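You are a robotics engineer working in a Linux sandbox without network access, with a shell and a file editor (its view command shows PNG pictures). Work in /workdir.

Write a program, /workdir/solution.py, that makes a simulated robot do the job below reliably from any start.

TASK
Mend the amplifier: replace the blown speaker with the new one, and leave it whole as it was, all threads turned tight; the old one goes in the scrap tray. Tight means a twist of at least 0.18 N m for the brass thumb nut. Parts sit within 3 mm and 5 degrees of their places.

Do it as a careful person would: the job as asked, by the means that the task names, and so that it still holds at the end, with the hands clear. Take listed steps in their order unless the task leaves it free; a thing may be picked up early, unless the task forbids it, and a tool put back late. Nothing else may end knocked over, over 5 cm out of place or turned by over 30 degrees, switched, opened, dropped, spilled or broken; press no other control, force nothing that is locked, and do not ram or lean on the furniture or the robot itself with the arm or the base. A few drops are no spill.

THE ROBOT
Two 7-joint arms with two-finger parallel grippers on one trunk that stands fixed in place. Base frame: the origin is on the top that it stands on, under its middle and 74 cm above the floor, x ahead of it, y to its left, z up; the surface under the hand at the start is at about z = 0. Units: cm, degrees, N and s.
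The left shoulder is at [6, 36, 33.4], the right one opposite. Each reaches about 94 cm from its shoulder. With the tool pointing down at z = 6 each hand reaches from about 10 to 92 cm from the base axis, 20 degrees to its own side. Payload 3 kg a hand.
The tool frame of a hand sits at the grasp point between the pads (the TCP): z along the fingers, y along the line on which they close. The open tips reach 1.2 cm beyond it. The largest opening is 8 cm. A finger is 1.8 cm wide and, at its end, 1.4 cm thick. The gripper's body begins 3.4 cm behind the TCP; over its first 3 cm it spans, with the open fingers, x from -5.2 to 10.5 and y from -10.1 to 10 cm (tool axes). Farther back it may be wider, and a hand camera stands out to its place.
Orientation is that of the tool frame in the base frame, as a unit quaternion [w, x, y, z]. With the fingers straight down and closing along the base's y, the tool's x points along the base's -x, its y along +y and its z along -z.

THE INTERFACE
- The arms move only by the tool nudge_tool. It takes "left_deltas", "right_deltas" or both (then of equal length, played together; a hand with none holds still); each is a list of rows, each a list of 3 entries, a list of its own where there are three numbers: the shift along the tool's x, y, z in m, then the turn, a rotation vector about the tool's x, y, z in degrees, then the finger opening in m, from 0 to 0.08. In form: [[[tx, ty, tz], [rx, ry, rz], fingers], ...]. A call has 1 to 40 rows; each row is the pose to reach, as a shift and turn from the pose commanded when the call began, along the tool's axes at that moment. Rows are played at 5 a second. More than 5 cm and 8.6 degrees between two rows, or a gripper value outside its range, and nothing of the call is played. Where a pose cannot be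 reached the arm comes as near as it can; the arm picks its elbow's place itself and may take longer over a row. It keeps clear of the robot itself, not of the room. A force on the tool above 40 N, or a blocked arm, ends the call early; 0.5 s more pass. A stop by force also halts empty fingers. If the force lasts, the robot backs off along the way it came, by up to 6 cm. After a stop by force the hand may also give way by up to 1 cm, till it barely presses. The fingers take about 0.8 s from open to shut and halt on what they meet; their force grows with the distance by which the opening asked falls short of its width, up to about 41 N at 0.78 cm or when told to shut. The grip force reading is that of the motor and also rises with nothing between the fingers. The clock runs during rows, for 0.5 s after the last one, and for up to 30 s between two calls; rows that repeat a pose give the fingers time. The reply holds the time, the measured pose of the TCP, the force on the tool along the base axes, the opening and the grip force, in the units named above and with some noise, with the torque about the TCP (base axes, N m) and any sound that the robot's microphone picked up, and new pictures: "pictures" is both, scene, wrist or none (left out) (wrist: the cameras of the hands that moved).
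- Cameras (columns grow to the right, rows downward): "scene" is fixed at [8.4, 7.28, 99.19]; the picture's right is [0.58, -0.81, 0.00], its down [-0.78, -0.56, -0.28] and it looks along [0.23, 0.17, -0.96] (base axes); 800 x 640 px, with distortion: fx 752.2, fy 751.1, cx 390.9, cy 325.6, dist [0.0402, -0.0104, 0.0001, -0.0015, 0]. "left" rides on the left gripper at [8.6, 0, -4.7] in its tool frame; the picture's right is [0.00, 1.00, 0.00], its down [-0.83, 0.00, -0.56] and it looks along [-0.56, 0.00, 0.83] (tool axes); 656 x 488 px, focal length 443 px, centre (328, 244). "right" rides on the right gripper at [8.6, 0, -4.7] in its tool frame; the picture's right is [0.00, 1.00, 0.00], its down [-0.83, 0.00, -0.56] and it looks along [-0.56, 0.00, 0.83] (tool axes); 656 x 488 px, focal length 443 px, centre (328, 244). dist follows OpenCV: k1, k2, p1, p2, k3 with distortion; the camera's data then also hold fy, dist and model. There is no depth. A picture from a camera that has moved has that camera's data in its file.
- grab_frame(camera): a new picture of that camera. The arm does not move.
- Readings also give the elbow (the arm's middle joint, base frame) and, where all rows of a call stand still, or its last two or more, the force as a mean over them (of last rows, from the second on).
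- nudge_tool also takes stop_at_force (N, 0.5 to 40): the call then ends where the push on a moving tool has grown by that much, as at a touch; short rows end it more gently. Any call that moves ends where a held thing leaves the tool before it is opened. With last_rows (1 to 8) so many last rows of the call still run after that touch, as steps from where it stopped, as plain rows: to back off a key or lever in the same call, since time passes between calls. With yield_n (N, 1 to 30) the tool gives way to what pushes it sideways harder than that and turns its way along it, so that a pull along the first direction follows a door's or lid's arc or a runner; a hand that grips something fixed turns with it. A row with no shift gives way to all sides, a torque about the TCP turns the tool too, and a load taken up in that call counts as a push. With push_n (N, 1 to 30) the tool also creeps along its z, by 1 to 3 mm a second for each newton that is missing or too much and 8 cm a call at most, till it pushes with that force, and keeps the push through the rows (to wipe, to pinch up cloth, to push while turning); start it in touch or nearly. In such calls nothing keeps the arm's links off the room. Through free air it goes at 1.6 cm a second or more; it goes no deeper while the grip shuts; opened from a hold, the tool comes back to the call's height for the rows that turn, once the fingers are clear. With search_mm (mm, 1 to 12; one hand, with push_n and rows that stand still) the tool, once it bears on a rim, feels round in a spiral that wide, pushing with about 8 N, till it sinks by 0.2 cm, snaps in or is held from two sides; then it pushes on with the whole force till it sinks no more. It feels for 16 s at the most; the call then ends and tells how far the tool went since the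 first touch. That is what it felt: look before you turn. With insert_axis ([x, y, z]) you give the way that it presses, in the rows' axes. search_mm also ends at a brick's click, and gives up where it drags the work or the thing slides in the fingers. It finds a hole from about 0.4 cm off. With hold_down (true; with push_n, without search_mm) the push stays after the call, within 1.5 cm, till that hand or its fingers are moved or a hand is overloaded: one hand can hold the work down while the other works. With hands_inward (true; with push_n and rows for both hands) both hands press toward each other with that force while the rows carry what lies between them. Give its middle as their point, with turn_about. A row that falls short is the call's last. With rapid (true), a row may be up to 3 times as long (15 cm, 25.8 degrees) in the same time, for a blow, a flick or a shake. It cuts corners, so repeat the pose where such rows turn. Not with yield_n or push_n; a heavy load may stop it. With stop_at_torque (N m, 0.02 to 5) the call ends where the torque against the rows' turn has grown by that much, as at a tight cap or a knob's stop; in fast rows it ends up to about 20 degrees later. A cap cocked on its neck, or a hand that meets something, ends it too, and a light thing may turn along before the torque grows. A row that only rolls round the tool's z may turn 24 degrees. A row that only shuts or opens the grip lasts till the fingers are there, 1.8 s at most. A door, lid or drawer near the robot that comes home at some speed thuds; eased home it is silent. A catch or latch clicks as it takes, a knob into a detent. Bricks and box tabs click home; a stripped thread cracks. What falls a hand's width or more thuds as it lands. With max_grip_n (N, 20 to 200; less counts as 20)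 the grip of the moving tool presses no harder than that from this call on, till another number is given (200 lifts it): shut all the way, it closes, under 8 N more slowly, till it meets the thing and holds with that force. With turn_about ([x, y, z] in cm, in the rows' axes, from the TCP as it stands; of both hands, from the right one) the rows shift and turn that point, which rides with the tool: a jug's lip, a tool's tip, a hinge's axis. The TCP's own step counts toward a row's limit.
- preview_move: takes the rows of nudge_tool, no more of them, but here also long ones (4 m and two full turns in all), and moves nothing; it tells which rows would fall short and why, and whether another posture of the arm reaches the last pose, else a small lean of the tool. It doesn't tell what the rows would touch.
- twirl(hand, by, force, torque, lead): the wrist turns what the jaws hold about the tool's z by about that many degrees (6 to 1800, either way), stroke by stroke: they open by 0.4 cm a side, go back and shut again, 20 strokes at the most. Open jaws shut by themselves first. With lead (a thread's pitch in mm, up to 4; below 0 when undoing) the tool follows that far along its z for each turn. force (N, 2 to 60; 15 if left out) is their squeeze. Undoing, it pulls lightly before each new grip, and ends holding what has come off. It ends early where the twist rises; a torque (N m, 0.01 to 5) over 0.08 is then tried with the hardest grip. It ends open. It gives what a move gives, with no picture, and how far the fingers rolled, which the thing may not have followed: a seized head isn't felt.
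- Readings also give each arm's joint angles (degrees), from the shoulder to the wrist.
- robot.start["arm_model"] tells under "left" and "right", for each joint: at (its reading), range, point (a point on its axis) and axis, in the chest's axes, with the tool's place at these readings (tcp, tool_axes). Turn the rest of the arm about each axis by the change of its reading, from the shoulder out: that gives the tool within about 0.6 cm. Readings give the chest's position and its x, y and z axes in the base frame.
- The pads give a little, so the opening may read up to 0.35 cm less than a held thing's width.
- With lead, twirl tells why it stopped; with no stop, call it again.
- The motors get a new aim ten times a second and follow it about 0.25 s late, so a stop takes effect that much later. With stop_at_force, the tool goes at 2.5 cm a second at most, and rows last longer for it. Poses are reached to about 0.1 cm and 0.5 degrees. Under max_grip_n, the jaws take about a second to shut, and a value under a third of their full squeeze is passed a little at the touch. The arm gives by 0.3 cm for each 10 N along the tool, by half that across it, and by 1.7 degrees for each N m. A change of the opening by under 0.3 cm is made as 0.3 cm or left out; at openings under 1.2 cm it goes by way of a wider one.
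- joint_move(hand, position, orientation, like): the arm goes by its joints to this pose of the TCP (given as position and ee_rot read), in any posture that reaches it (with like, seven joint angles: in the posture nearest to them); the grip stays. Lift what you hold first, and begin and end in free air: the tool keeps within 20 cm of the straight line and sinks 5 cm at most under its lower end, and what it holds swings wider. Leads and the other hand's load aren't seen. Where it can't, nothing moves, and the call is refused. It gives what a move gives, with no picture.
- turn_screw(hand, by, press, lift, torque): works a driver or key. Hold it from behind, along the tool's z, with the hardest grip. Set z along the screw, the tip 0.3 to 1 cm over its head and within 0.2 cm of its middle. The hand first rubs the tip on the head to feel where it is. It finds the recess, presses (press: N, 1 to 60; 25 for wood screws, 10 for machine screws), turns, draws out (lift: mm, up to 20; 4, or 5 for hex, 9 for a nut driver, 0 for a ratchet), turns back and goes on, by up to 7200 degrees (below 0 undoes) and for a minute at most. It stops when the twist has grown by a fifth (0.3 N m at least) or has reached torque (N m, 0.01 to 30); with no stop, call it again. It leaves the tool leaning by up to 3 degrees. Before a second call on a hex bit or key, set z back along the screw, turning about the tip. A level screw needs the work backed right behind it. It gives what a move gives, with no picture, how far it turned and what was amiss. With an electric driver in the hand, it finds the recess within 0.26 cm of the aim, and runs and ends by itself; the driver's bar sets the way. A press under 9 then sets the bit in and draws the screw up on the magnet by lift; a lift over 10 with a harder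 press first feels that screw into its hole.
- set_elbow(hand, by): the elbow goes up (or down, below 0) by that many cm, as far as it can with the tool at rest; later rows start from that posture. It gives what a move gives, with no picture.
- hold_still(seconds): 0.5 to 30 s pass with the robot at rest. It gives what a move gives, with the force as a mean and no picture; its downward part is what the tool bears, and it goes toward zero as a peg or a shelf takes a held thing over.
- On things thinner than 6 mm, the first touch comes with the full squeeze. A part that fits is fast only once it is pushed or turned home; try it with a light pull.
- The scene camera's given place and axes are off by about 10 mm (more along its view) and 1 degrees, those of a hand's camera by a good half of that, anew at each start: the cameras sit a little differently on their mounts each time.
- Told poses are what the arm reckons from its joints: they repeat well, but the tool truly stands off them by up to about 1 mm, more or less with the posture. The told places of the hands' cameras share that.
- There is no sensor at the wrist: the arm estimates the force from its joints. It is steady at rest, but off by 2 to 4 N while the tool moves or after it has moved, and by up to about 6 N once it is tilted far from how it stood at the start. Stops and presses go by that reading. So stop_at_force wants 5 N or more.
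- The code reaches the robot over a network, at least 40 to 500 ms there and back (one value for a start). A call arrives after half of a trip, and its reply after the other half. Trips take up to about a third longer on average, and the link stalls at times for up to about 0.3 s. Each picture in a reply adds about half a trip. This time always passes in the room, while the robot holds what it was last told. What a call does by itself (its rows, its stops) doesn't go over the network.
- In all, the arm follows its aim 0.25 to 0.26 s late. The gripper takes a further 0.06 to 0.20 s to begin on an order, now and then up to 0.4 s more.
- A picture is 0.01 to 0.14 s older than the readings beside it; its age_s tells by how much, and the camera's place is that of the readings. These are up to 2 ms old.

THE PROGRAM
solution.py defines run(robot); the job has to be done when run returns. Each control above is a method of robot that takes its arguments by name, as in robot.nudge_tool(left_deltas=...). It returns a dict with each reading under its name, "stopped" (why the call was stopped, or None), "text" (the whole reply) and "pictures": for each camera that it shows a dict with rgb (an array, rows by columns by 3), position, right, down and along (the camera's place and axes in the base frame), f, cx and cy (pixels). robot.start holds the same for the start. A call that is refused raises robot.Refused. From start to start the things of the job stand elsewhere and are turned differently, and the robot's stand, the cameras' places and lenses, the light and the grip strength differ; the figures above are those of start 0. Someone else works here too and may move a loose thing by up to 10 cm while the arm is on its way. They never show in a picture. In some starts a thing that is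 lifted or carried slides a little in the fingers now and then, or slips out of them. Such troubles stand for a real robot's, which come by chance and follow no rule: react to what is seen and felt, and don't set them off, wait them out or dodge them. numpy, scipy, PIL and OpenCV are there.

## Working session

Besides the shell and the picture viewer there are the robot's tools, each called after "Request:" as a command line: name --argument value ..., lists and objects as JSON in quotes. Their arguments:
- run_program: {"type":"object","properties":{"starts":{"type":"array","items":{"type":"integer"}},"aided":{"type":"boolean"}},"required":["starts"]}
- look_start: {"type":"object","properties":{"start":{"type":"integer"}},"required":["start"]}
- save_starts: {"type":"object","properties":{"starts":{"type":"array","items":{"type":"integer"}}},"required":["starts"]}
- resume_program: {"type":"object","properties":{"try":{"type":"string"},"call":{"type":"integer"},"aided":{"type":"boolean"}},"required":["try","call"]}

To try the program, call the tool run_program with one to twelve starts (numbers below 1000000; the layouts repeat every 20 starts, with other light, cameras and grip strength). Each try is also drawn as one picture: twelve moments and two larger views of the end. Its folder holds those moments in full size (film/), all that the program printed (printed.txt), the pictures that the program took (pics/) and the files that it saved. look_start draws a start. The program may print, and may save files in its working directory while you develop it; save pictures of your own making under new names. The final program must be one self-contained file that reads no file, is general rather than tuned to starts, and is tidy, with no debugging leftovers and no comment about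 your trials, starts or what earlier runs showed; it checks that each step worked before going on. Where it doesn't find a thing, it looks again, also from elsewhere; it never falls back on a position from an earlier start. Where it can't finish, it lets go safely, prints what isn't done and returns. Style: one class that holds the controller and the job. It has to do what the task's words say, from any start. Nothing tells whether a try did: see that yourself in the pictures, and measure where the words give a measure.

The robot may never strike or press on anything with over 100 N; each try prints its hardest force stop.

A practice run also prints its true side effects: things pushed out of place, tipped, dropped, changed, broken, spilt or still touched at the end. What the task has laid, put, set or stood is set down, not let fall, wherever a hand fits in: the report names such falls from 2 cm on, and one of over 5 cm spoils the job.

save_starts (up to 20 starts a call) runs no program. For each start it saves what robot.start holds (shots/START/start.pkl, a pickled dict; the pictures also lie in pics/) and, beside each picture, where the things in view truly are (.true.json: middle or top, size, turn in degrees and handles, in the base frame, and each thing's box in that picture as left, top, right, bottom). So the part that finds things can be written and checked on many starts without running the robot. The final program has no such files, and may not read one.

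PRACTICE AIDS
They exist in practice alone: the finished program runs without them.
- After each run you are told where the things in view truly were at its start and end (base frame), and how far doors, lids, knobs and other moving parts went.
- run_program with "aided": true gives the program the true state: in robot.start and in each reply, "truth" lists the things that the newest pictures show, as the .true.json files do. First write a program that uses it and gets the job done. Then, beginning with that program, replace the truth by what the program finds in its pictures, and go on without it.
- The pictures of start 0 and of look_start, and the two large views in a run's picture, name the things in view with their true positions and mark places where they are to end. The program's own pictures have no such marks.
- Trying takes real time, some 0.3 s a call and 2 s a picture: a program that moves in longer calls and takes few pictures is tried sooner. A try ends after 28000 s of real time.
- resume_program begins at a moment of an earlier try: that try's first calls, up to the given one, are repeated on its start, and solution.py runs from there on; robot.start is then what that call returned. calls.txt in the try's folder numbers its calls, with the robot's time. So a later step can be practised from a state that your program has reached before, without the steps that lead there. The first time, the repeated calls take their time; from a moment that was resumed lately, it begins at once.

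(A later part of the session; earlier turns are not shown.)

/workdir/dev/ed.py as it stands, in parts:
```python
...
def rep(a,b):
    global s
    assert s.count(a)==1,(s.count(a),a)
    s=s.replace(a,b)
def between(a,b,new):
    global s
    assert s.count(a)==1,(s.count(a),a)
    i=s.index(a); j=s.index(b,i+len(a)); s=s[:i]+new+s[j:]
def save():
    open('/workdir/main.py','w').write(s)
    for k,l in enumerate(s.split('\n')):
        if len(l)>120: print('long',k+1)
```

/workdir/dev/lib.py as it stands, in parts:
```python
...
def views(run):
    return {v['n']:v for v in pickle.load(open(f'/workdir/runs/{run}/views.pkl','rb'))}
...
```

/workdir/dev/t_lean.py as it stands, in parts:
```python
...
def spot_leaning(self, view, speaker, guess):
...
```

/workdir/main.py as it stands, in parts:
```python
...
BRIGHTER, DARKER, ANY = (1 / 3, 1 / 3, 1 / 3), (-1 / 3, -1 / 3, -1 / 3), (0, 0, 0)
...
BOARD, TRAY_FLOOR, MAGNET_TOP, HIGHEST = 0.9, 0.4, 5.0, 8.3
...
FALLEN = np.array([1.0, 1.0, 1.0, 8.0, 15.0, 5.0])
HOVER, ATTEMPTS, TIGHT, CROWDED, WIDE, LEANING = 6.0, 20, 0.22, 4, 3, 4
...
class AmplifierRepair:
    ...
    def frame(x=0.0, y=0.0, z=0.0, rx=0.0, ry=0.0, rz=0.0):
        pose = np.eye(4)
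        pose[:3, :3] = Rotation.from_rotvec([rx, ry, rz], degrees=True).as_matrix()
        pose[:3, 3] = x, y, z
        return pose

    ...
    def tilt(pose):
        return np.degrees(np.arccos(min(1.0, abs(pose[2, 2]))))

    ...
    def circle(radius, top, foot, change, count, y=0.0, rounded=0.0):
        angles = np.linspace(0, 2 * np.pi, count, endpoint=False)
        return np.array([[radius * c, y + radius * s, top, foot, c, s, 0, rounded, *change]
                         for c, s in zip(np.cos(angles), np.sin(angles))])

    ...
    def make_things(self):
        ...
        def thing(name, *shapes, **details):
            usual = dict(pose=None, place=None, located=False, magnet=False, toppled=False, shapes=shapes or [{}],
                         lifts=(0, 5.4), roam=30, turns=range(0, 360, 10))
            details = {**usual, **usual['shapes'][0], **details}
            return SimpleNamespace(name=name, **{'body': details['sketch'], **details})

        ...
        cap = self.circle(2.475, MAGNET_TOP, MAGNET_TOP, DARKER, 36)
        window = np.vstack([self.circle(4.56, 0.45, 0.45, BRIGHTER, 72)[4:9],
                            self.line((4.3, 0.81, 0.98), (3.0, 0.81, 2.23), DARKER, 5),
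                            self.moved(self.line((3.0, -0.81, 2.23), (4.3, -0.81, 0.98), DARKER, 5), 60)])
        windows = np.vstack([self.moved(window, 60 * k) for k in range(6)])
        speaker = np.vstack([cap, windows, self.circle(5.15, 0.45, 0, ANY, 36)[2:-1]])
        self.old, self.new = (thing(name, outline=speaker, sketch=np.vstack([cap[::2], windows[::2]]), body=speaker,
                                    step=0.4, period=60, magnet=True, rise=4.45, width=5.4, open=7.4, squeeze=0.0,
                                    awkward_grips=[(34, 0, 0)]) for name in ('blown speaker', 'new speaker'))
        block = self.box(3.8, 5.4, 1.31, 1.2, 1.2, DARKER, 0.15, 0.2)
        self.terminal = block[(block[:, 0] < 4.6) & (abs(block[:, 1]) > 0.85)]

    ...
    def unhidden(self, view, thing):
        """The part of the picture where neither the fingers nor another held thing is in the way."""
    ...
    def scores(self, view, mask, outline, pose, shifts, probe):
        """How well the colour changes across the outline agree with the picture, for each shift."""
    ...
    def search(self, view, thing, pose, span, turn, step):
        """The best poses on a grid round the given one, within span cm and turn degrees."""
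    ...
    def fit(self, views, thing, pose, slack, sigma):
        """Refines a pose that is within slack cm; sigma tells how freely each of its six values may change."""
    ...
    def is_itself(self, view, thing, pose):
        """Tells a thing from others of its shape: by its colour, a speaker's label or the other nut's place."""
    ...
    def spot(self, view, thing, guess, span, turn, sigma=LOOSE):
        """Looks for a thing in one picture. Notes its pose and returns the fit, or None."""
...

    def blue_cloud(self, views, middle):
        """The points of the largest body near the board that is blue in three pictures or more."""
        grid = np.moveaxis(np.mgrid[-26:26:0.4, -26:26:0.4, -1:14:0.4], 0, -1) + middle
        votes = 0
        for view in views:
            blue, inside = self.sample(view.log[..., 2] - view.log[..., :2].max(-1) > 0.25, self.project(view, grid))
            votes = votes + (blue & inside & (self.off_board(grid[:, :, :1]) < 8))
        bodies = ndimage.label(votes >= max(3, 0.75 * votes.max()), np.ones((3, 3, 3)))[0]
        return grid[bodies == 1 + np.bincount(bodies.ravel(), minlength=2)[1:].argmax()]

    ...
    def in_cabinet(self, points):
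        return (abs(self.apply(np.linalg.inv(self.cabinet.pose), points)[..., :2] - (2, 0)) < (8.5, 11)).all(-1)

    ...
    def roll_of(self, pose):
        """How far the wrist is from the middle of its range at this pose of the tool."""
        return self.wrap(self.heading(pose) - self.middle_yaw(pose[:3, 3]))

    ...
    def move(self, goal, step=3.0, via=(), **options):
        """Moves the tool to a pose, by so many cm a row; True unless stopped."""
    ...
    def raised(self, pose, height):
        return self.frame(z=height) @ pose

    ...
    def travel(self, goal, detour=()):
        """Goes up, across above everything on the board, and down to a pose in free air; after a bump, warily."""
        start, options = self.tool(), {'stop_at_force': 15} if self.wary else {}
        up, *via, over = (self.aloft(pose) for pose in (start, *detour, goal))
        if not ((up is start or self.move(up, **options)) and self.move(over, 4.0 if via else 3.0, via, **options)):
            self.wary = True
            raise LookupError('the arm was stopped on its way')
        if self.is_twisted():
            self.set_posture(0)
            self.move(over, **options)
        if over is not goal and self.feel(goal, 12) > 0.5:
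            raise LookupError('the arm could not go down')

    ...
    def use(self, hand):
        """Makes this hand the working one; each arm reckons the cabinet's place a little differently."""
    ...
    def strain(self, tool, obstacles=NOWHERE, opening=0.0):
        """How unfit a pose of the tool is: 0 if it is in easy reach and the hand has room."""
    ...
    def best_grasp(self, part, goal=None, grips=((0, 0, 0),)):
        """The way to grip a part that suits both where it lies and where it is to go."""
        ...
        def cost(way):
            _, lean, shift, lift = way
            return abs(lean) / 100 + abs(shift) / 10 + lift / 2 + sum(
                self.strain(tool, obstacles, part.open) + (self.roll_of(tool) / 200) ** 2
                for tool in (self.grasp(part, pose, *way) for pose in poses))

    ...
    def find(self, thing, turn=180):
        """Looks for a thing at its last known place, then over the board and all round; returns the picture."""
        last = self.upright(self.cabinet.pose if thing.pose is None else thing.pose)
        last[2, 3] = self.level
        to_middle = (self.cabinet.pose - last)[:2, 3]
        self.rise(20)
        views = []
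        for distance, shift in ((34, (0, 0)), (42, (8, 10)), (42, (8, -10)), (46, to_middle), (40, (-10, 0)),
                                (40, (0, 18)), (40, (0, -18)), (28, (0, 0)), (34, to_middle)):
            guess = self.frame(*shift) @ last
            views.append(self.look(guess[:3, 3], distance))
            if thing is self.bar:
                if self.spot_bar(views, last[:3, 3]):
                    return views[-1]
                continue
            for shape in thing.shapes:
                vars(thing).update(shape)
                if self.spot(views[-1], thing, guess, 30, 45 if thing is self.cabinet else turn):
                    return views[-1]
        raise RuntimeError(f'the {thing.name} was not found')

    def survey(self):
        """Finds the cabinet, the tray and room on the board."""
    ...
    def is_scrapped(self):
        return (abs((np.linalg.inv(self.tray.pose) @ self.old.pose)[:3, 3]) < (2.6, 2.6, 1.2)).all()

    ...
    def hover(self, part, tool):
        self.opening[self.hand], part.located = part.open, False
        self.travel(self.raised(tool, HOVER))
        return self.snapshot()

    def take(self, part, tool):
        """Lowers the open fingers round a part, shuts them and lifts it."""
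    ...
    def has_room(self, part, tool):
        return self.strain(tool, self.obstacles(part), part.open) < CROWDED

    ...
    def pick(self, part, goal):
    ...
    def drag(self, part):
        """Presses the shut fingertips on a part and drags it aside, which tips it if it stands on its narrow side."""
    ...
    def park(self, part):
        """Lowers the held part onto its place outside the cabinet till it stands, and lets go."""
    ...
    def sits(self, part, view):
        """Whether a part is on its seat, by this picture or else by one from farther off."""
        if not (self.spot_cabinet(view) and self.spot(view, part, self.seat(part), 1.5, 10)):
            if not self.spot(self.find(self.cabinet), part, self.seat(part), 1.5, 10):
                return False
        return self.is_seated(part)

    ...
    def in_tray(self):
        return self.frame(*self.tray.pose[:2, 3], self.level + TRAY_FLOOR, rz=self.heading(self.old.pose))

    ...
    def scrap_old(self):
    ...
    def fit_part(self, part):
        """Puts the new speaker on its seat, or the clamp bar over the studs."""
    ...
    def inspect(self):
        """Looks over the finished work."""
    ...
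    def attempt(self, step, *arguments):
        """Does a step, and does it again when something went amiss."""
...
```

```bash
cd /workdir; sed -n 900,1360p main.py
```

```text
            if abs(self.read('finger_gap') - part.width) < 0.3:
                if not self.lift(part):
                    raise LookupError(f'the {part.name} is stuck')
                return
            self.jaws(part.open)
        self.move(self.raised(self.tool(), HOVER))
        raise LookupError(f'the fingers missed the {part.name}')

    def lift(self, part):
        """Lifts the part that the fingers have shut on clear of where it was; False if it doesn't come alone."""
        start = self.tool()
        self.held, self.grip = part, np.linalg.inv(start) @ part.pose
        height = np.clip((self.aloft(start) - start)[2, 3], 1.0, 2.8)
        if self.feel(self.raised(start, height), 14) < 0.5 and self.load() < 9:
            return True
        self.feel(start, 14)
        self.release()
        return False

    def locate(self, part):
        """Turns to the hand that is to take a part, and looks for the part unless it is known where it lies."""
        if part is not self.new:
            self.use(self.worker)
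        elif not self.in_cabinet(part.pose[:3, 3]):
            self.use(self.hands_for(part.pose)[0])
        if not part.located:
            self.find(part)
            if self.in_cabinet(part.pose[:3, 3]):
                self.find(self.cabinet)
        part.pose = self.resting(part)

    def has_room(self, part, tool):
        return self.strain(tool, self.obstacles(part), part.open) < CROWDED

    def is_hemmed_in(self, part):
        """Whether an upright hand can't take a part as it lies, or tip it over where it stands."""
        if self.tilt(part.pose) > LEANING or part.toppled and part.pose[2, 3] > self.level + 0.8:
            return True
        if part.magnet:
            return self.range_to(part.pose) < CRAMPED and not self.in_cabinet(part.pose[:3, 3])
        return not self.has_room(part, self.best_grasp(part))

    def pick(self, part, goal):
        if self.held is part:
            return
        self.locate(part)
        if self.is_nut(part) and (self.misfit(part)[:2] < (0.5, 1.2)).all():
            return self.unscrew(part)
        if self.is_hemmed_in(part):
            self.draw_out(part)
            self.locate(part)
        if part.toppled:
            self.drag(part)
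            raise LookupError(f'the {part.name} stood on its narrow side')
        if part.magnet and self.range_to(goal) < CRAMPED:
            self.set_posture(SWING)
        self.take(part, self.approach(part, goal))

    def draw_out(self, part):
        """Moves an awkwardly lying part to a free place."""
        tool = self.best_grasp(part, None, part.awkward_grips)
        if not (part.magnet or self.tilt(part.pose) > LEANING or self.has_room(part, tool)):
            self.drag(part)
            raise LookupError(f'the {part.name} lay where the fingers could not take it')
        self.hover(part, tool)
        self.take(part, tool)
        self.park(part)

    def way_out(self, part, obstacles):
        """The shift that gives a part most room; one that stands on its narrow side goes broadside if it can."""
        def cost(shift):
            path = part.pose[:3, 3] + np.outer((0, 0.25, 0.5, 0.75, 1), shift)
            gaps = np.linalg.norm(path[:, None, :2] - obstacles[:, :2], axis=-1).min(1)
            askew = abs(shift @ part.pose[:3, 1]) / np.linalg.norm(shift) if part.toppled else 0
            end = self.frame(*shift) @ part.pose
            strain = min(self.strain(self.grasp(part, end, turn, *grip), obstacles, part.open)
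                         for turn in part.turns for grip in part.awkward_grips[:3])
            rubbing = np.maximum(0, min(1.3, gaps[0]) - gaps).sum()
            return 40 * rubbing + 20 * askew + strain + np.linalg.norm(path[-1] - part.place[:3, 3]) / 3

        return min(np.vstack([self.circle(length, 0, 0, ANY, 16)[:, :3] for length in (2, 3.5)]), key=cost)

    def drag(self, part):
        """Presses the shut fingertips on a part and drags it aside, which tips it if it stands on its narrow side."""
        obstacles = self.obstacles(part)
        shift = self.frame(*self.way_out(part, obstacles))
        top = self.apply(part.pose, (part.outline[:, 2].max() + TIP) * UP)
        span = np.linspace(-1, 1, 7) * (0.5 if part.toppled else 1.0)

        def plan(yaw, x, y):
            tool = self.downward(top, yaw) @ self.frame(x, 1.6 * y)
            return 8 * x ** 2 + 2 * y ** 2 + self.strain(tool, obstacles) + self.strain(shift @ tool, obstacles), tool

        cost, tool = min((plan(*way) for way in product(range(0, 360, 15), span, span)), key=lambda each: each[0])
        if self.in_cabinet(top) and cost > 4 * CROWDED:
            raise RuntimeError(f'the {part.name} lies in the cabinet where the hand cannot reach it')
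        self.opening[self.hand], part.located = 0.0, False
        self.travel(self.raised(tool, 1.0))
        push = max(1.0, 7 + self.read('contact_force')[2])
        if self.feel(tool, 5, 0.4) < 0.5:
            self.move(shift @ self.tool(), 0.2, push_n=push)
        self.move(self.raised(self.tool(), HOVER))

    def turn_over(self, nut):
        """Rocks the held nut onto its rim and on to its other face, up on the scrapped speaker where there is room."""
        self.find(self.old)
        nut.place = stand = self.raised(self.resting(self.old), MAGNET_TOP)
        self.park(nut)
        self.set_posture(0)
        obstacles, nut.located = self.obstacles(nut), False

        def round_middle(yaw, lean, height, depth):
            return self.downward(stand[:3, 3] + height * UP, yaw, lean) @ self.frame(z=-depth)

        yaws = self.bearing(stand[:3, 3]) - self.side() * np.arange(110, 170, 10)
        yaw = min(yaws, key=lambda yaw: self.strain(round_middle(yaw, 60, 1.35, 1.05), obstacles, nut.open))
        self.travel(round_middle(yaw, 0, HOVER, 0))
        for lean, height, depth in ((60, 0.6, 1.05), (35, 1.285, 0.6)):
            before, after = round_middle(yaw, -23, height, depth), round_middle(yaw, lean, 1.35, depth)
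            self.move(self.raised(before, 1.5))
            self.take(nut, before)
            self.move(self.raised(after, 2.5))
            if self.feel(after, 6, 0.15) > 0.4:
                raise LookupError('the hand could not rock the nut')
            self.held = None
            self.jaws(nut.open)
        self.move(self.raised(self.tool(), HOVER))

    def release(self):
        """Opens the fingers, rises and returns a picture of the part."""
        part, self.held = self.held, None
        part.pose = self.tool() @ self.grip
        self.jaws(self.read('finger_gap') + 1.2)
        self.move(self.raised(self.tool(), HOVER), 1.5)
        return self.snapshot()

    def bring(self, goal):
        """Takes the held part to a pose. Over the open cabinet the bar goes lengthwise, and a nut along the bar."""
        start, detour = self.tool() @ self.grip, []
        if self.in_cabinet(start[:3, 3]) != self.in_cabinet(goal[:3, 3]):
            if self.held is self.bar:
                way = (np.linalg.inv(goal) @ start)[:2, 3]
                turn = self.wrap(np.degrees(np.arctan2(-way[0], way[1])), 180)
                detour = [self.frame(*pose[:3, 3], rz=self.heading(goal) + turn) for pose in (start, goal)]
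            elif self.is_nut(self.held):
                outside, inside = sorted((start, goal), key=lambda pose: self.in_cabinet(pose[:3, 3]))
                gate = self.apply(self.cabinet.pose, (0, np.copysign(14, (outside - self.cabinet.pose)[1, 3]), 0))
                detour = [self.frame(*gate, rz=self.heading(inside))]
        self.travel(goal @ np.linalg.inv(self.grip), [pose @ np.linalg.inv(self.grip) for pose in detour])

    def carry(self, goal):
        """Brings the held part to a pose and looks how it lies in the fingers; returns the picture."""
        part = self.held
        self.bring(goal)
        view = self.snapshot()
        if not self.measure_grip(view):
            self.park(part)
            raise LookupError(f'the {part.name} did not lie in the fingers as it should')
        return view

    def park(self, part):
        """Lowers the held part onto its place outside the cabinet till it stands, and lets go."""
        if part.place is None:
            part.place = self.free_place(part)
        obstacles = self.obstacles(part)

        def cost(pose):
            tool = pose @ np.linalg.inv(self.grip)
            return self.strain(tool, obstacles, part.open) + abs(self.roll_of(tool) - self.rolled()) / 300

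        goal = min((part.place @ self.frame(rz=turn) for turn in range(0, 360, 180 if part is self.bar else 10)),
                   key=cost)
        try:
            self.set_down(goal)
        except LookupError:
            if self.held is part:
                part.place = self.free_place(part, self.apply(goal, part.outline[:, :3]))
            raise
        if not self.spot(self.release(), part, goal, 1.5, 10):
            self.find(part)

    def set_down(self, goal):
        self.bring(self.raised(goal, 3.5))
        slack = 0.8 if self.measure_grip(self.snapshot()) else 2.5
        tool = goal @ np.linalg.inv(self.grip)
        self.feel(self.raised(tool, 1.0), 7)
        if self.feel(tool, 7, 0.6) > slack:
            raise LookupError(f'something is in the way of the {self.held.name}')

    def line_up(self, part, height):
        """Holds a part above its seat and measures both, in one picture if it can; returns the tool's goal."""
        if not self.spot_cabinet(self.carry(self.raised(self.turned_seat(part), height))):
            self.find(self.cabinet)
            self.spot_cabinet(self.carry(self.raised(self.turned_seat(part), height)))
        return self.turned_seat(part) @ np.linalg.inv(self.grip)

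    def sits(self, part, view):
        """Whether a part is on its seat, by this picture or else by one from farther off."""
        if not (self.spot_cabinet(view) and self.spot(view, part, self.seat(part), 1.5, 10)):
            if not self.spot(self.find(self.cabinet), part, self.seat(part), 1.5, 10):
                return False
        return self.is_seated(part)

    def turned_seat(self, part):
        """The held part's goal; a nut is turned so that the wrist has room to screw it on."""
        seat = self.upright(self.seat(part))
        if self.is_nut(part):
            seat = seat @ self.frame(rz=70 - self.roll_of(seat @ np.linalg.inv(self.grip)))
        return seat

    # ------------------------------------------------------------------ threads

    def thread_holds(self, nut):
        """Pulls lightly at the gripped nut to feel whether it is on the thread."""
        start, pulled = self.tool()[2, 3], 0
        for pull in (0.3, 0.1, 0.1, 0.15, 0.15):
            pulled += pull
            self.play([((0, 0, -pull), (0, 0, 0), nut.squeeze)] * 2)
            if self.tool()[2, 3] - start > 0.2:
                return False
            if self.load() > 5:
                break
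        self.play([((0, 0, pulled), (0, 0, 0), nut.squeeze)])
        return True

    def round_nut(self, nut, level, yaw):
        """The pose of the tool round a nut whose foot is at this level of its stud."""
        return self.downward(self.apply(self.cabinet.pose, (0, nut.stud, level + nut.rise)), yaw)

    def regrip(self, nut, level, roll):
        """Opens the fingers and rolls them round the nut to the start of a stroke."""
        self.roll(self.rolled() - roll, nut.open)
        if not self.move(self.round_nut(nut, level, self.heading(self.tool()))):
            raise LookupError('the hand was stopped at the nut')

    def reach_nut(self, nut):
        """Brings the open fingers round a nut on its stud; returns the level of the nut's foot."""
        self.use(self.worker)
        self.opening[self.hand] = nut.open
        for _ in range(3):
            yaw = self.middle_yaw(self.seat(nut)[:3, 3])
            self.travel(self.raised(self.round_nut(nut, NUT_LEVEL, yaw), 5))
            view = self.snapshot()
            if self.spot_cabinet(view) and self.spot(view, nut, self.seat(nut), 0.8, 0) and self.misfit(nut)[0] < 0.5:
                level = np.clip((np.linalg.inv(self.cabinet.pose) @ nut.pose)[2, 3], NUT_LEVEL, THREAD_START)
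                if self.feel(self.round_nut(nut, level, yaw), 8) < 0.35:
                    return level
            self.find(self.cabinet)
        raise LookupError('the fingers could not be brought round the nut')

    def unscrew(self, nut):
        level = self.reach_nut(nut)
        for _ in range(16):
            self.regrip(nut, level, -STROKE / 2)
            self.roll(-STROKE, nut.squeeze, -PITCH * STROKE / 360)
            if abs(self.read('finger_gap') - nut.width) > 0.3:
                break
            if not self.thread_holds(nut):
                nut.pose = self.upright(self.tool() @ self.frame(z=nut.rise, ry=180))
                nut.on_stud = nut.located = False
                if self.lift(nut):
                    return
                nut.on_stud = True
                break
            level = min(THREAD_START, level + PITCH * STROKE / 360)
        self.jaws(nut.open)
        raise LookupError('the nut did not come off')

    def thread_takes(self, nut, deeper=0.0):
        """Gives the nut half a turn on its stud; for a deeper try it is first turned back."""
        if deeper:
            self.roll(-180, nut.squeeze, deeper)
        self.roll(180, nut.squeeze, PITCH / 2)
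        return self.thread_holds(nut)

    def start_on_stud(self, nut):
        """Slips the held nut over its stud and turns it till the thread has taken it."""
        for dx, dy in OFFSETS:
            tool = self.raised(self.line_up(nut, 2.2), THREAD_START - NUT_LEVEL) @ self.frame(dx, dy)
            if np.linalg.norm(self.grip[:3, 3] - nut.rise * UP) > 0.16:
                self.park(nut)
                raise LookupError('the nut has slid in the fingers')
            self.move(self.raised(tool, 1.3), 1.0)
            self.move(self.raised(tool, 0.65), 0.3)
            self.move(self.raised(tool, -0.08), 0.15)
            slipped_over = self.tool()[2, 3] - tool[2, 3] < 0.27
            if slipped_over and (self.thread_takes(nut) or self.thread_takes(nut, deeper=0.55)):
                self.held, nut.on_stud = None, True
                return
            self.feel(self.raised(tool, 1.6), 12)
            if slipped_over:
                self.turn_over(nut)
                raise LookupError('the thread did not take the nut that way up')
        self.park(nut)
        self.find(self.cabinet)
        raise LookupError('the nut did not find its stud')

    def run_down(self, nut, level, angle):
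        """Turns a nut on by one stroke, as long as it goes easily; returns the level that it has come to."""
        self.regrip(nut, level, STROKE / 2)
        sink = min(PITCH * angle / 360, level - NUT_LEVEL)
        return level - sink if self.roll(angle, nut.squeeze, sink, stop_at_torque=0.3) else NUT_LEVEL

    def twist(self, nut):
        """Turns the gripped nut on till it prises the jaws apart, and lets go; returns the twist that it bore."""
        narrowest = np.inf
        for _ in range(16):
            self.roll(4, nut.squeeze)
            narrowest = min(narrowest, self.read('finger_gap'))
            if narrowest < nut.width and self.read('finger_gap') > narrowest + 0.05:
                loaded = self.read('moment')[2]
                self.jaws(nut.open)
                return loaded - self.read('moment')[2]
        return 0.0

    def leave(self, nut):
        self.jaws(nut.open)
        self.move(self.raised(self.tool(), 4), 1.5)
        nut.pose = self.seat(nut)

    # ------------------------------------------------------------------ the job

    def in_tray(self):
        return self.frame(*self.tray.pose[:2, 3], self.level + TRAY_FLOOR, rz=self.heading(self.old.pose))

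    def plan_places(self):
        """Chooses where the bar and the nuts will wait; the bar comes last and leaves first."""
        taken = self.apply(self.in_tray(), self.old.body[:, :3])
        self.bar.place = self.free_place(self.bar, taken)
        fingers = self.box(-3.7, 3.7, 1.2, 0, 0, ANY, 0, 0.5)
        reserved = self.apply(self.bar.place, np.vstack([self.bar.body, fingers])[:, :3])
        for nut in self.nuts:
            nut.place = self.free_place(nut, taken, reserved)
            taken = np.vstack([taken, self.apply(nut.place, nut.body[:, :3])])

    def put_aside(self, part):
        """Takes a part to its waiting place, unless it has come to lie there."""
        if self.held is not part:
            self.locate(part)
            if not part.toppled and np.linalg.norm((part.pose - part.place)[:3, 3]) < 0.7:
                return
        self.pick(part, part.place)
        self.park(part)

    def take_off_nut(self, nut):
        if nut.on_stud:
            self.unscrew(nut)
        self.put_aside(nut)

    def scrap_old(self):
        self.old.place = self.in_tray()
        self.pick(self.old, self.old.place)
        view = self.carry(self.frame(*(5 * self.tool()[:2, 0]), 11) @ self.old.place)
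        if not self.spot(view, self.tray, self.upright(self.tray.pose), 2.9, 8):
            self.find(self.tray)
        self.old.place = self.in_tray()
        self.park(self.old)
        if not self.is_scrapped():
            raise LookupError('the blown speaker does not stand in the tray')

    def fit_part(self, part):
        """Puts the new speaker on its seat, or the clamp bar over the studs."""
        self.pick(part, self.seat(part))
        foot = FLOOR if part is self.new else BAR_LEVEL
        for dx, dy in OFFSETS[:8]:
            tool = self.line_up(part, HIGHEST + 2 - foot) @ self.frame(dx, dy)
            meeting = 1.0 if part is self.new else STUD_TOP - foot
            self.feel(self.raised(tool, meeting + 1.2), 10)
            self.keep_swing()
            self.move(self.raised(tool, meeting + 0.35), 0.3)
            if self.feel(tool, 11, 0.25) < 0.3:
                if not self.sits(part, self.release()):
                    raise LookupError(f'the {part.name} does not sit right')
                return
            self.feel(self.raised(tool, meeting + 1.2), 14)
        raise LookupError(f'the {part.name} does not go down')

    def fit_nut(self, nut):
        if nut.on_stud:
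            return
        self.pick(nut, self.seat(nut))
        self.start_on_stud(nut)
        level = THREAD_START - PITCH / 2
        while level > NUT_LEVEL + 2 * PITCH:
            level = self.run_down(nut, level, STROKE)
        self.leave(nut)

    def tighten_nut(self, nut):
        level = self.reach_nut(nut)
        for _ in range(12):
            level = self.run_down(nut, level, STROKE - 65)
            if level < NUT_LEVEL + 0.01 and self.twist(nut) > TIGHT:
                return self.leave(nut)
        self.leave(nut)
        raise LookupError('the nut did not come tight')

    def inspect(self):
        """Looks over the finished work."""
        view = self.find(self.cabinet)
        for part in (self.new, *self.nuts):
            if not self.sits(part, view):
                raise LookupError(f'the {part.name} does not sit right')
        self.find(self.old)
        self.find(self.tray)
        if not self.is_scrapped():
            self.scrap_old()

    def attempt(self, step, *arguments):
        """Does a step, and does it again when something went amiss."""
        for _ in range(ATTEMPTS):
            try:
                return step(*arguments)
            except LookupError as trouble:
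                print(f'{str(trouble).capitalize()}.')
        raise RuntimeError('a step failed again and again')

    def let_go(self):
        """Sets down what the hand holds, at its waiting place or else on whatever is below, and opens the hand."""
        def put_down():
            if self.held is not None:
                self.park(self.held)

        with suppress(RuntimeError):
            self.attempt(put_down)
        if self.held is not None:
            self.held = None
            self.feel(self.raised(self.tool(), self.level - self.tool()[2, 3]), 7)
        self.jaws(min(8.0, self.read('finger_gap') + 1.1))

    def mend(self):
        first, second = self.nuts
        to_do = [
            ('find the amplifier', self.survey),
            ('find room for the parts', self.plan_places),
            ('take off the first nut', self.take_off_nut, first),
            ('take off the second nut', self.take_off_nut, second),
            ('take off the clamp bar', self.put_aside, self.bar),
            ('put the blown speaker in the tray', self.scrap_old),
            ('fit the new speaker', self.fit_part, self.new),
            ('fit the clamp bar', self.fit_part, self.bar),
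            ('fit the second nut', self.fit_nut, second),
            ('fit the first nut', self.fit_nut, first),
            ('tighten the first nut', self.tighten_nut, first),
            ('tighten the second nut', self.tighten_nut, second),
            ('check the first nut', self.tighten_nut, first),
            ('check the second nut', self.tighten_nut, second),
            ('look over the work', self.inspect),
        ]
        try:
            while to_do:
                self.attempt(*to_do[0][1:])
                to_do.pop(0)
            print('The amplifier is mended.')
        except (RuntimeError, self.robot.Refused) as trouble:
            print(f'Stopped: {trouble}. Not done: {"; ".join(step[0] for step in to_do)}.')
            self.let_go()
        self.rest()


def run(robot):
    AmplifierRepair(robot).mend()
```

```bash
cd /workdir; cat dev/t_lean.py; echo ------; cat dev/x_spkdrop.py; echo ------; cat dev/x_slip.py; echo -----; cat dev/wrap.py; echo -----; cat dev/lib.py; echo ----; cat dev/ed.py; cat dev/build.sh; cat dev/seg.sh
```

```text
from lib import *
from main import *
def spot_leaning(self, view, speaker, guess):
    cap = SimpleNamespace(**{**vars(speaker), 'sketch': speaker.outline[:36], 'period': 0})
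    slants = [self.frame(z=5) @ self.frame(rx=s*np.cos(a), ry=s*np.sin(a)) @ self.frame(z=-5) for s,n in ((12,6),(24,10),(36,14)) for a in np.linspace(0,2*np.pi,n,endpoint=False)]
    mask=self.unhidden(view,speaker); fits=[]
    for rough in self.search(view, cap, self.raised(guess, 1.5), 30, 0, 0.4):
        poses=[self.search(view, speaker, rough @ s, 0.8, 30, 0.4)[0] for s in slants]
        sc=[self.scores(view,mask,speaker.outline,p,np.zeros((1,3)),0.28)[0] for p in poses]
        for i in np.argsort(sc)[-3:]:
            f=self.fit([view],speaker,poses[i],0.5,FALLEN); f=self.fit([view],speaker,f.pose,0.25,FALLEN)
            if self.is_itself(view,speaker,f.pose): fits.append(f)
    return max(fits,key=lambda f:f.share,default=None)
for run,n,w in (('048_start9',161,'old'),('048_start39',347,'new'),('048_start21',161,'old'),('048_start2',161,'old'),('048_start4',224,'new')):
    J=job(); V=views(run)
    for k in [m for m in V if m>n][:9:2 if run in('048_start2','048_start4') else 1][:6]:
        v=load(J,V[k]); th=getattr(J,w); J.board=None; g=J.upright(th.pose); g[2,3]=J.level; t=time.time()
        f=spot_leaning(J,v,th,g)
        tr=[(t_['centre'],t_['yaw'],t_['tilt']) for t_ in V[k]['truth'] if t_['name'][:3]==dict(old='blo',new='new')[w]]
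        print(run[4:],k,'%.1fs'%(time.time()-t),f and ('%.2f'%f.share,J.apply(f.pose,(0,0,2.5)).round(1),f.pose[:3,2].round(2),round(J.tilt(f.pose))),tr if k<n+6 else '')
------

def _mend(s):
    s.attempt(s.survey); s.attempt(s.plan_places)
    rng = np.random.default_rng(int(s.robot.start['right_position'][0] * 100))
    try:
        for n in s.nuts: s.attempt(s.take_off_nut, n)
        s.attempt(s.put_aside, s.bar)
        s._next = (s.old, int(rng.integers(8, 20)))
        s.attempt(s.scrap_old)
        for k in range(4):
            if k:
                s.attempt(s.pick, s.new, s.new.place or s.seat(s.new)) if 0 else None
                s.new.place = None
                s.attempt(lambda: (s.pick(s.new, s.seat(s.new)), s.park(s.new)))
            s.attempt(s.pick, s.new, s.seat(s.new))
            s._count = int(rng.integers(4, 16))
            s.attempt(s.fit_part, s.new)
            print('   seated', s.robot.n)
    except RuntimeError as e: print(e, s.robot.n); s.let_go()
    s.rest()
_Dev.mend = _mend
------

# slips on purpose: the jaws open at a given row after the lift
_play0 = _Dev.play; _lift0 = _Dev.lift; _find0 = _Dev.find
def _lift(s, part):
    if getattr(s, '_next', None) is not None and s._next[0] is part: s._count, s._next = s._next[1], None
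    return _lift0(s, part)
def _play(s, rows, **o):
    n = getattr(s, '_count', None)
    if n is None or s.held is None: return _play0(s, rows, **o)
    if n >= len(rows): s._count -= len(rows); return _play0(s, rows, **o)
    s._count = None; sq = rows[-1][2]; part = s.held
    at = s.apply(s.tool(), rows[n][0])
    rows = [(a, b, c if k < n else part.width + 0.7) for k, (a, b, c) in enumerate(rows)][:n + 3]
    _play0(s, rows, **o); s._report = part.name.split()[-1][:3]
    print('slip at', at.round(1), end=' ')
    s.jaws(sq)
def _tr(s, key):
    key = dict(bar='clamp', nut='brass', spe=('blown', 'new s'))[key]
    return [(t['centre'], t['yaw'], t['tilt']) for t in s._truth if t['name'].startswith(key) and 'centre' in t]
_snap = _Dev.snapshot
def _snapshot(s):
    v = _snap(s); s._truth = s.reading.get('truth') or []
    if getattr(s, '_report', None): print('landed', _tr(s, s._report)); s._report = None
    return v
_Dev.play, _Dev.lift, _Dev.snapshot = _play, _lift, _snapshot
-----

# ---------------- development wrapper (not in the final file)
import pickle as _pk, time as _tm, traceback as _tb, zlib as _z
np.set_printoptions(precision=2, suppress=True, linewidth=200)
class _Spy:
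    def __init__(s, r): s.r = r; s.start = r.start; s.Refused = r.Refused; s.log = []; s.n = 0; s.views = []
    def __getattr__(s, name):
        f = getattr(s.r, name)
        def g(**k):
            out = f(**k); s.n += 1
            extra = [l for l in out['text'].split('\n') if l and not l.startswith(('left_', 'right_', 'chest', 'clock'))]
            h = 'left' if 'left_deltas' in k or k.get('hand') == 'left' else 'right'
            o = {a: b for a, b in k.items() if 'deltas' not in a}
            if h + '_position' in out:
                s.log.append('%d t=%.1f %s %s n=%d %s p=%s F=%s M=%s gap=%s g=%s j=%s el=%s %s' % (s.n, out['clock'], h[0], name[:5], len(k.get(h + '_deltas', [])), o, out[h + '_position'], out[h + '_contact_force'], out[h + '_moment'], out[h + '_finger_gap'], out[h + '_grasp_force'], [round(j) for j in out[h + '_joint angles']], [round(e) for e in out[h + '_elbow']], ' | '.join(extra)[:400]))
            return out
        return g
def _ps(T):
    if T is None: return 'None'
    return '%s%s' % (T[:3, 3], Rotation.from_matrix(T[:3, :3]).as_euler('xyz', degrees=True).round(1))
class _Dev(AmplifierRepair):
    def say(s, *a): s.robot.log.append('   # ' + ' '.join(str(x) for x in a))
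    def snapshot(s):
        v = super().snapshot(); p = s.reading['pictures'][s.hand]
        s.robot.views.append(dict(n=s.robot.n, hand=s.hand, pic={k: x for k, x in p.items() if k != 'rgb'}, png=cv2.imencode('.jpg', p['rgb'], [1, 97, cv2.IMWRITE_JPEG_SAMPLING_FACTOR, cv2.IMWRITE_JPEG_SAMPLING_FACTOR_444])[1], tool=v.tool, gap=v.gap, mount=s.mount.get(s.hand, np.zeros(6)).copy(), held=s.held and s.held.name, grip=s.grip, level=s.level, truth=s.reading.get('truth'),
            poses={k: t.pose for k, t in dict(cab=s.cabinet, tray=s.tray, bar=s.bar, old=s.old, new=s.new, n0=s.nuts[0], n1=s.nuts[1]).items()}))
        if s.reading.get('truth'): s.say('truth', [(t['name'][:7], t['centre'], t['yaw'], t['tilt']) for t in s.reading['truth'] if 'centre' in t and t['name'][:5] in ('brass', 'clamp', 'blown', 'new s', 'pract')])
        return v
    def fit(s, *a):
        f = super().fit(*a); s._f = f; s._sh = getattr(s, '_sh', []) + ['%.2f/%d' % (f.share, sum(e.seen for e in f.edges))]; return f
    def spot(s, view, thing, *a):
        s._sh = []; r = super().spot(view, thing, *a); s.say('spot', thing.name, bool(r), _ps(s._f.pose if not r else thing.pose), s._sh); return r
    def spot_bar(s, *a):
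        s._sh = []; r = super().spot_bar(*a); s.say('spot_bar', r, s.bar.toppled, _ps(s.bar.pose), s._sh[1::2]); return r
    def spot_cabinet(s, view):
        s._sh = []; r = super().spot_cabinet(view); s.say('cab', r, _ps(s._f.pose), s._sh); return r
    def measure_grip(s, view):
        s._sh = []
        try: return super().measure_grip(view)
        finally: s.say('grip', s.held.name, _ps(s.grip @ s.frame(ry=180)), s._sh)
    def solve_mount(s, S):
        super().solve_mount(S); s.say('mount', s.mount[s.hand], _ps(s.cabinet.pose), [round(float(np.median(abs(s.misses(e, s.cabinet.pose, e.view.told @ s.frame(*s.mount[s.hand]))))), 2) for e in S])
    def misfit(s, part):
        r = super().misfit(part); s.say('misfit', part.name, r); return r
    def twist(s, *a):
        r = super().twist(*a); s.say('twist', r, s.read('finger_gap')); return r
    def attempt(s, step, *a):
        def logged(*a):
            s.say('STEP', step.__name__, s.robot.n)
            try: return step(*a)
            except Exception as e: s.say('TROUBLE', repr(e)); print(s.robot.n, end=': '); raise
        return super().attempt(logged, *a)
def run(robot):
    spy = _Spy(robot); job = _Dev(spy); t = _tm.process_time()
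    try:
        job.mend()
        _after(job)
    except Exception: print(_tb.format_exc()[-900:])
    finally:
        open('log.txt', 'w').write('\n'.join(spy.log)); _pk.dump(spy.views, open('views.pkl', 'wb')); print('cpu', round(_tm.process_time() - t))
def _after(job): pass
-----
import sys, pickle, time; sys.path.insert(0,'/workdir')
import numpy as np, cv2
from types import SimpleNamespace as NS
from scipy.spatial.transform import Rotation as Rot
import main
np.set_printoptions(precision=2,suppress=True,linewidth=200)
def job(run=None):
    J=main.AmplifierRepair(NS(start=pickle.load(open('/workdir/shots/0/start.pkl','rb'))))
    if run: J.mount['right']=np.load(f'/workdir/out/mount_{run}.npy')
    return J
def view(J,run,n):
    p=pickle.load(open(f'/workdir/runs/{run}/v_{n}.pkl','rb')); q=p['q']
    T=np.eye(4); T[:3,:3]=Rot.from_quat([*q[1:],q[0]]).as_matrix(); T[:3,3]=p['tcp']
    v=J.view_of(p,T,p.get('gap',8)); v.truth=p.get('truth'); return v
def show(J,T):
    e=Rot.from_matrix(T[:3,:3]).as_euler('xyz',degrees=True)
    return '%s %s'%(T[:3,3],e.round(1))
def draw(J,v,fits,thing=None,sc=1):
    im=np.clip(v.image,0,255).astype(np.uint8)
    if thing is not None: im[J.unhidden(v,thing)==0]//=2
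    im=cv2.resize(im,None,fx=sc,fy=sc,interpolation=cv2.INTER_CUBIC)
    for th,T,*o in fits:
        P,cl=J.edge_points(v,th,o[0] if o else th.outline,T)
        for u in J.project(v,J.apply(T,P[cl]))*sc-0.5:
            if abs(u).max()<1e4: cv2.circle(im,(int(u[0]*16),int(u[1]*16)),20,(255,0,255),-1,cv2.LINE_AA,4)
    return im
def sheet(ims,cols,f='/workdir/out/a.jpg',sc=0.8):
    ims=[cv2.resize(i,None,fx=sc,fy=sc,interpolation=cv2.INTER_AREA) for i in ims]
    while len(ims)%cols: ims.append(0*ims[0])
    cv2.imwrite(f,np.vstack([np.hstack(ims[i:i+cols]) for i in range(0,len(ims),cols)])[...,::-1],[1,92])
def views(run):
    return {v['n']:v for v in pickle.load(open(f'/workdir/runs/{run}/views.pkl','rb'))}
def load(J,d):
    J.hand=d['hand']; J.mount[J.hand]=d['mount']; J.levels[J.hand]=d['level']
    p=dict(d['pic']); p['rgb']=cv2.imdecode(d['png'],1)
    T=dict(cab=J.cabinet,tray=J.tray,bar=J.bar,old=J.old,new=J.new,n0=J.nuts[0],n1=J.nuts[1])
    for k,t in T.items(): t.pose=d['poses'][k]
    J.held=next((t for t in T.values() if t.name==d['held']),None); J.grip=d['grip']
    return J.view_of(p,d['tool'],d['gap'])
----
s=open('/workdir/main.py').read()
def rep(a,b):
    global s
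    assert s.count(a)==1,(s.count(a),a)
    s=s.replace(a,b)
def between(a,b,new):
    global s
    assert s.count(a)==1,(s.count(a),a)
    i=s.index(a); j=s.index(b,i+len(a)); s=s[:i]+new+s[j:]
def save():
    open('/workdir/main.py','w').write(s)
    for k,l in enumerate(s.split('\n')):
        if len(l)>120: print('long',k+1)
cd /workdir; cat main.py dev/wrap.py $1 > solution.py; python -c "import ast;ast.parse(open('solution.py').read())"; python -m pyflakes main.py 2>/dev/null
awk -v a=$2 -v b=$3 '($1 ~ /^[0-9]+$/){on=($1>=a && $1<=b)} on' runs/$1/log.txt | grep -v "# STEP\|# TROUBLE\|# truth\|# cab" | sed -E 's/ M=\[[^]]*\]//; s/ el=\[[^]]*\]//; s/(right|left) joints allow[^|]*\|?//; s/stops so far[^|]*\|?//; s/the commanded pose.*//; s/ t=[0-9.]+ . nudge//; s/\(right hand\)//; s/the force on the tool//; s/stop_at_force/saf/' | cut -c1-${4:-190}
```

```bash
cd /workdir/dev; cat > edit9.py <<'EOF'
from ed import *
rep('''    def blue_cloud(self, views, middle):''', '''    def spot_leaning(self, view, speaker, guess):
        """Looks for a speaker that leans on something, beginning with its magnet's cap; True if it is found."""
        cap = SimpleNamespace(**{**vars(speaker), 'sketch': speaker.outline[:36], 'period': 0})
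        slants = [self.frame(z=MAGNET_TOP, rx=x, ry=y) @ self.frame(z=-MAGNET_TOP)
                  for angle, count in ((12, 6), (24, 10), (36, 14))
                  for x, y in self.circle(angle, 0, 0, ANY, count)[:, :2]]
        mask, fits = self.unhidden(view, speaker), []
        for rough in self.search(view, cap, self.raised(guess, 1.5), 30, 0, speaker.step):
            poses = [self.search(view, speaker, rough @ slant, 0.8, 30, speaker.step)[0] for slant in slants]
            poses.sort(key=lambda pose: self.scores(view, mask, speaker.outline, pose, np.zeros((1, 3)), 0.28)[0])
            fits += [self.fit([view], speaker, self.fit([view], speaker, pose, 0.5, FALLEN).pose, 0.25, FALLEN)
                     for pose in poses[-3:]]
        fits = [fit for fit in fits
                if fit.share > 0.7 and self.tilt(fit.pose) > LEANING and self.is_itself(view, speaker, fit.pose)]
        if fits:
            speaker.pose, speaker.located = max(fits, key=lambda fit: fit.share).pose, True
        return bool(fits)

    def blue_cloud(self, views, middle):''')
rep('''                if self.spot(views[-1], thing, guess, 30, 45 if thing is self.cabinet else turn):
                    return views[-1]
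''', '''                if self.spot(views[-1], thing, guess, 30, 45 if thing is self.cabinet else turn):
                    return views[-1]
            if thing.magnet and self.board is not None and self.spot_leaning(views[-1], thing, guess):
                return views[-1]
''')
rep('''        tool = self.best_grasp(part, None, part.awkward_grips)
        if not (part.magnet or self.tilt(part.pose) > LEANING or self.has_room(part, tool)):
            self.drag(part)
            raise LookupError(f'the {part.name} lay where the fingers could not take it')
        self.hover(part, tool)
        self.take(part, tool)
        self.park(part)
''', '''        leans = self.tilt(part.pose) > LEANING
        tool = self.best_grasp(part, None, [(34, 0, 0)] if part.magnet and not leans else part.awkward_grips)
        if not (part.magnet or leans or self.has_room(part, tool)):
            self.drag(part)
            raise LookupError(f'the {part.name} lay where the fingers could not take it')
        self.hover(part, tool)
        self.take(part, tool)
        self.park(part)
        if part is self.new and leans:
            self.find(part)
''')
rep('''awkward_grips=[(34, 0, 0)]) for name in ('blown speaker', 'new speaker'))''',
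'''awkward_grips=list(product((0, -17, 17, -34, 34), [0], [0])))
                              for name in ('blown speaker', 'new speaker'))''')
rep('''                self.strain(tool, obstacles, part.open) + (self.roll_of(tool) / 200) ** 2
''', '''                self.strain(tool, obstacles, part.open) + (self.roll_of(tool) / 200) ** 2 + 8 * tool[2, 1] ** 2
''')
between('''    def scrap_old(self):''', '''    def fit_part(self, part):''', '''    def scrap_old(self):
        self.use(self.worker)
        self.find(self.tray)
        self.old.place = self.in_tray()
        self.pick(self.old, self.old.place)
        self.park(self.old)
        if not self.is_scrapped():
            raise LookupError('the blown speaker does not stand in the tray')

    def clear_seat(self):
        """Scraps the blown speaker; if it is lost outside the cabinet, the repair goes on and it is sought later."""
        try:
            self.attempt(self.scrap_old)
        except RuntimeError:
            if self.held is not None or self.in_cabinet(self.old.pose[:3, 3]):
                raise

''')
between('''    def inspect(self):''', '''    def attempt(self, step, *arguments):''', '''    def inspect(self):
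        view = self.find(self.cabinet)
        for part in (self.new, *self.nuts):
            if not self.sits(part, view):
                raise LookupError(f'the {part.name} does not sit right')

    def check_tray(self):
        self.find(self.old)
        self.find(self.tray)
        if not self.is_scrapped():
            self.scrap_old()

''')
rep('''            ('put the blown speaker in the tray', self.scrap_old),''', '''            ('take out the blown speaker', self.clear_seat),''')
rep('''            ('look over the work', self.inspect),
''', '''            ('look over the amplifier', self.inspect),
            ('see that the blown speaker is in the tray', self.check_tray),
''')
rep('''        if not ((up is start or self.move(up, **options)) and self.move(over, 4.0 if via else 3.0, via, **options)):''',
'''        step = 3.0 if self.held is None else 4.0
        if not ((up is start or self.move(up, **options)) and self.move(over, step, via, **options)):''')
save()
EOF
python edit9.py; cd ..; sh dev/build.sh "dev/x_slip.py dev/x_spkdrop.py"; grep -n "def aloft" -A12 main.py | head -30
```

```text
597:    def aloft(self, tool):
598-        """A pose of the tool, raised if need be till the fingers and what they hold clear everything on the board."""
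599-        if self.held is None:
600-            room = tool[2, 3] - TIP - 1.8
601-        else:
602-            foot = self.apply(tool @ self.grip, self.held.outline[:, [0, 1, 3]])[:, 2].min()
603-            room = foot - (1.8 if self.held.magnet else 0.9)
604-        lack = self.level + HIGHEST - room
605-        return self.raised(tool, lack) if lack > 0.5 else tool
606-
607-    def travel(self, goal, detour=()):
608-        """Goes up, across above everything on the board, and down to a pose in free air; after a bump, warily."""
609-        start, options = self.tool(), {'stop_at_force': 15} if self.wary else {}
```

```bash
cd /workdir/dev; cat > e.py <<'EOF'
from ed import *
rep("if thing.magnet and self.board is not None and self.spot_leaning", "if thing.magnet and self.spot_leaning")
save()
EOF
python e.py; cd ..; sed -i 's/s.attempt(s.scrap_old)/s.attempt(s.clear_seat)/' dev/x_spkdrop.py; sed -i 's/            print(.   seated., s.robot.n)/            print("   seated", s.robot.n)\n        s.attempt(s.check_tray)/' dev/x_spkdrop.py; cat dev/x_spkdrop.py; sh dev/build.sh "dev/x_slip.py dev/x_spkdrop.py"; ls runs | tail -8
```

```text
def _mend(s):
    s.attempt(s.survey); s.attempt(s.plan_places)
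    rng = np.random.default_rng(int(s.robot.start['right_position'][0] * 100))
    try:
        for n in s.nuts: s.attempt(s.take_off_nut, n)
        s.attempt(s.put_aside, s.bar)
        s._next = (s.old, int(rng.integers(8, 20)))
        s.attempt(s.clear_seat)
        for k in range(4):
            if k:
                s.attempt(s.pick, s.new, s.new.place or s.seat(s.new)) if 0 else None
                s.new.place = None
                s.attempt(lambda: (s.pick(s.new, s.seat(s.new)), s.park(s.new)))
            s.attempt(s.pick, s.new, s.seat(s.new))
            s._count = int(rng.integers(4, 16))
            s.attempt(s.fit_part, s.new)
            print("   seated", s.robot.n)
        s.attempt(s.check_tray)
    except RuntimeError as e: print(e, s.robot.n); s.let_go()
    s.rest()
_Dev.mend = _mend
047_start62
047_start63
048_start12
048_start2
048_start21
048_start39
048_start4
048_start9
```

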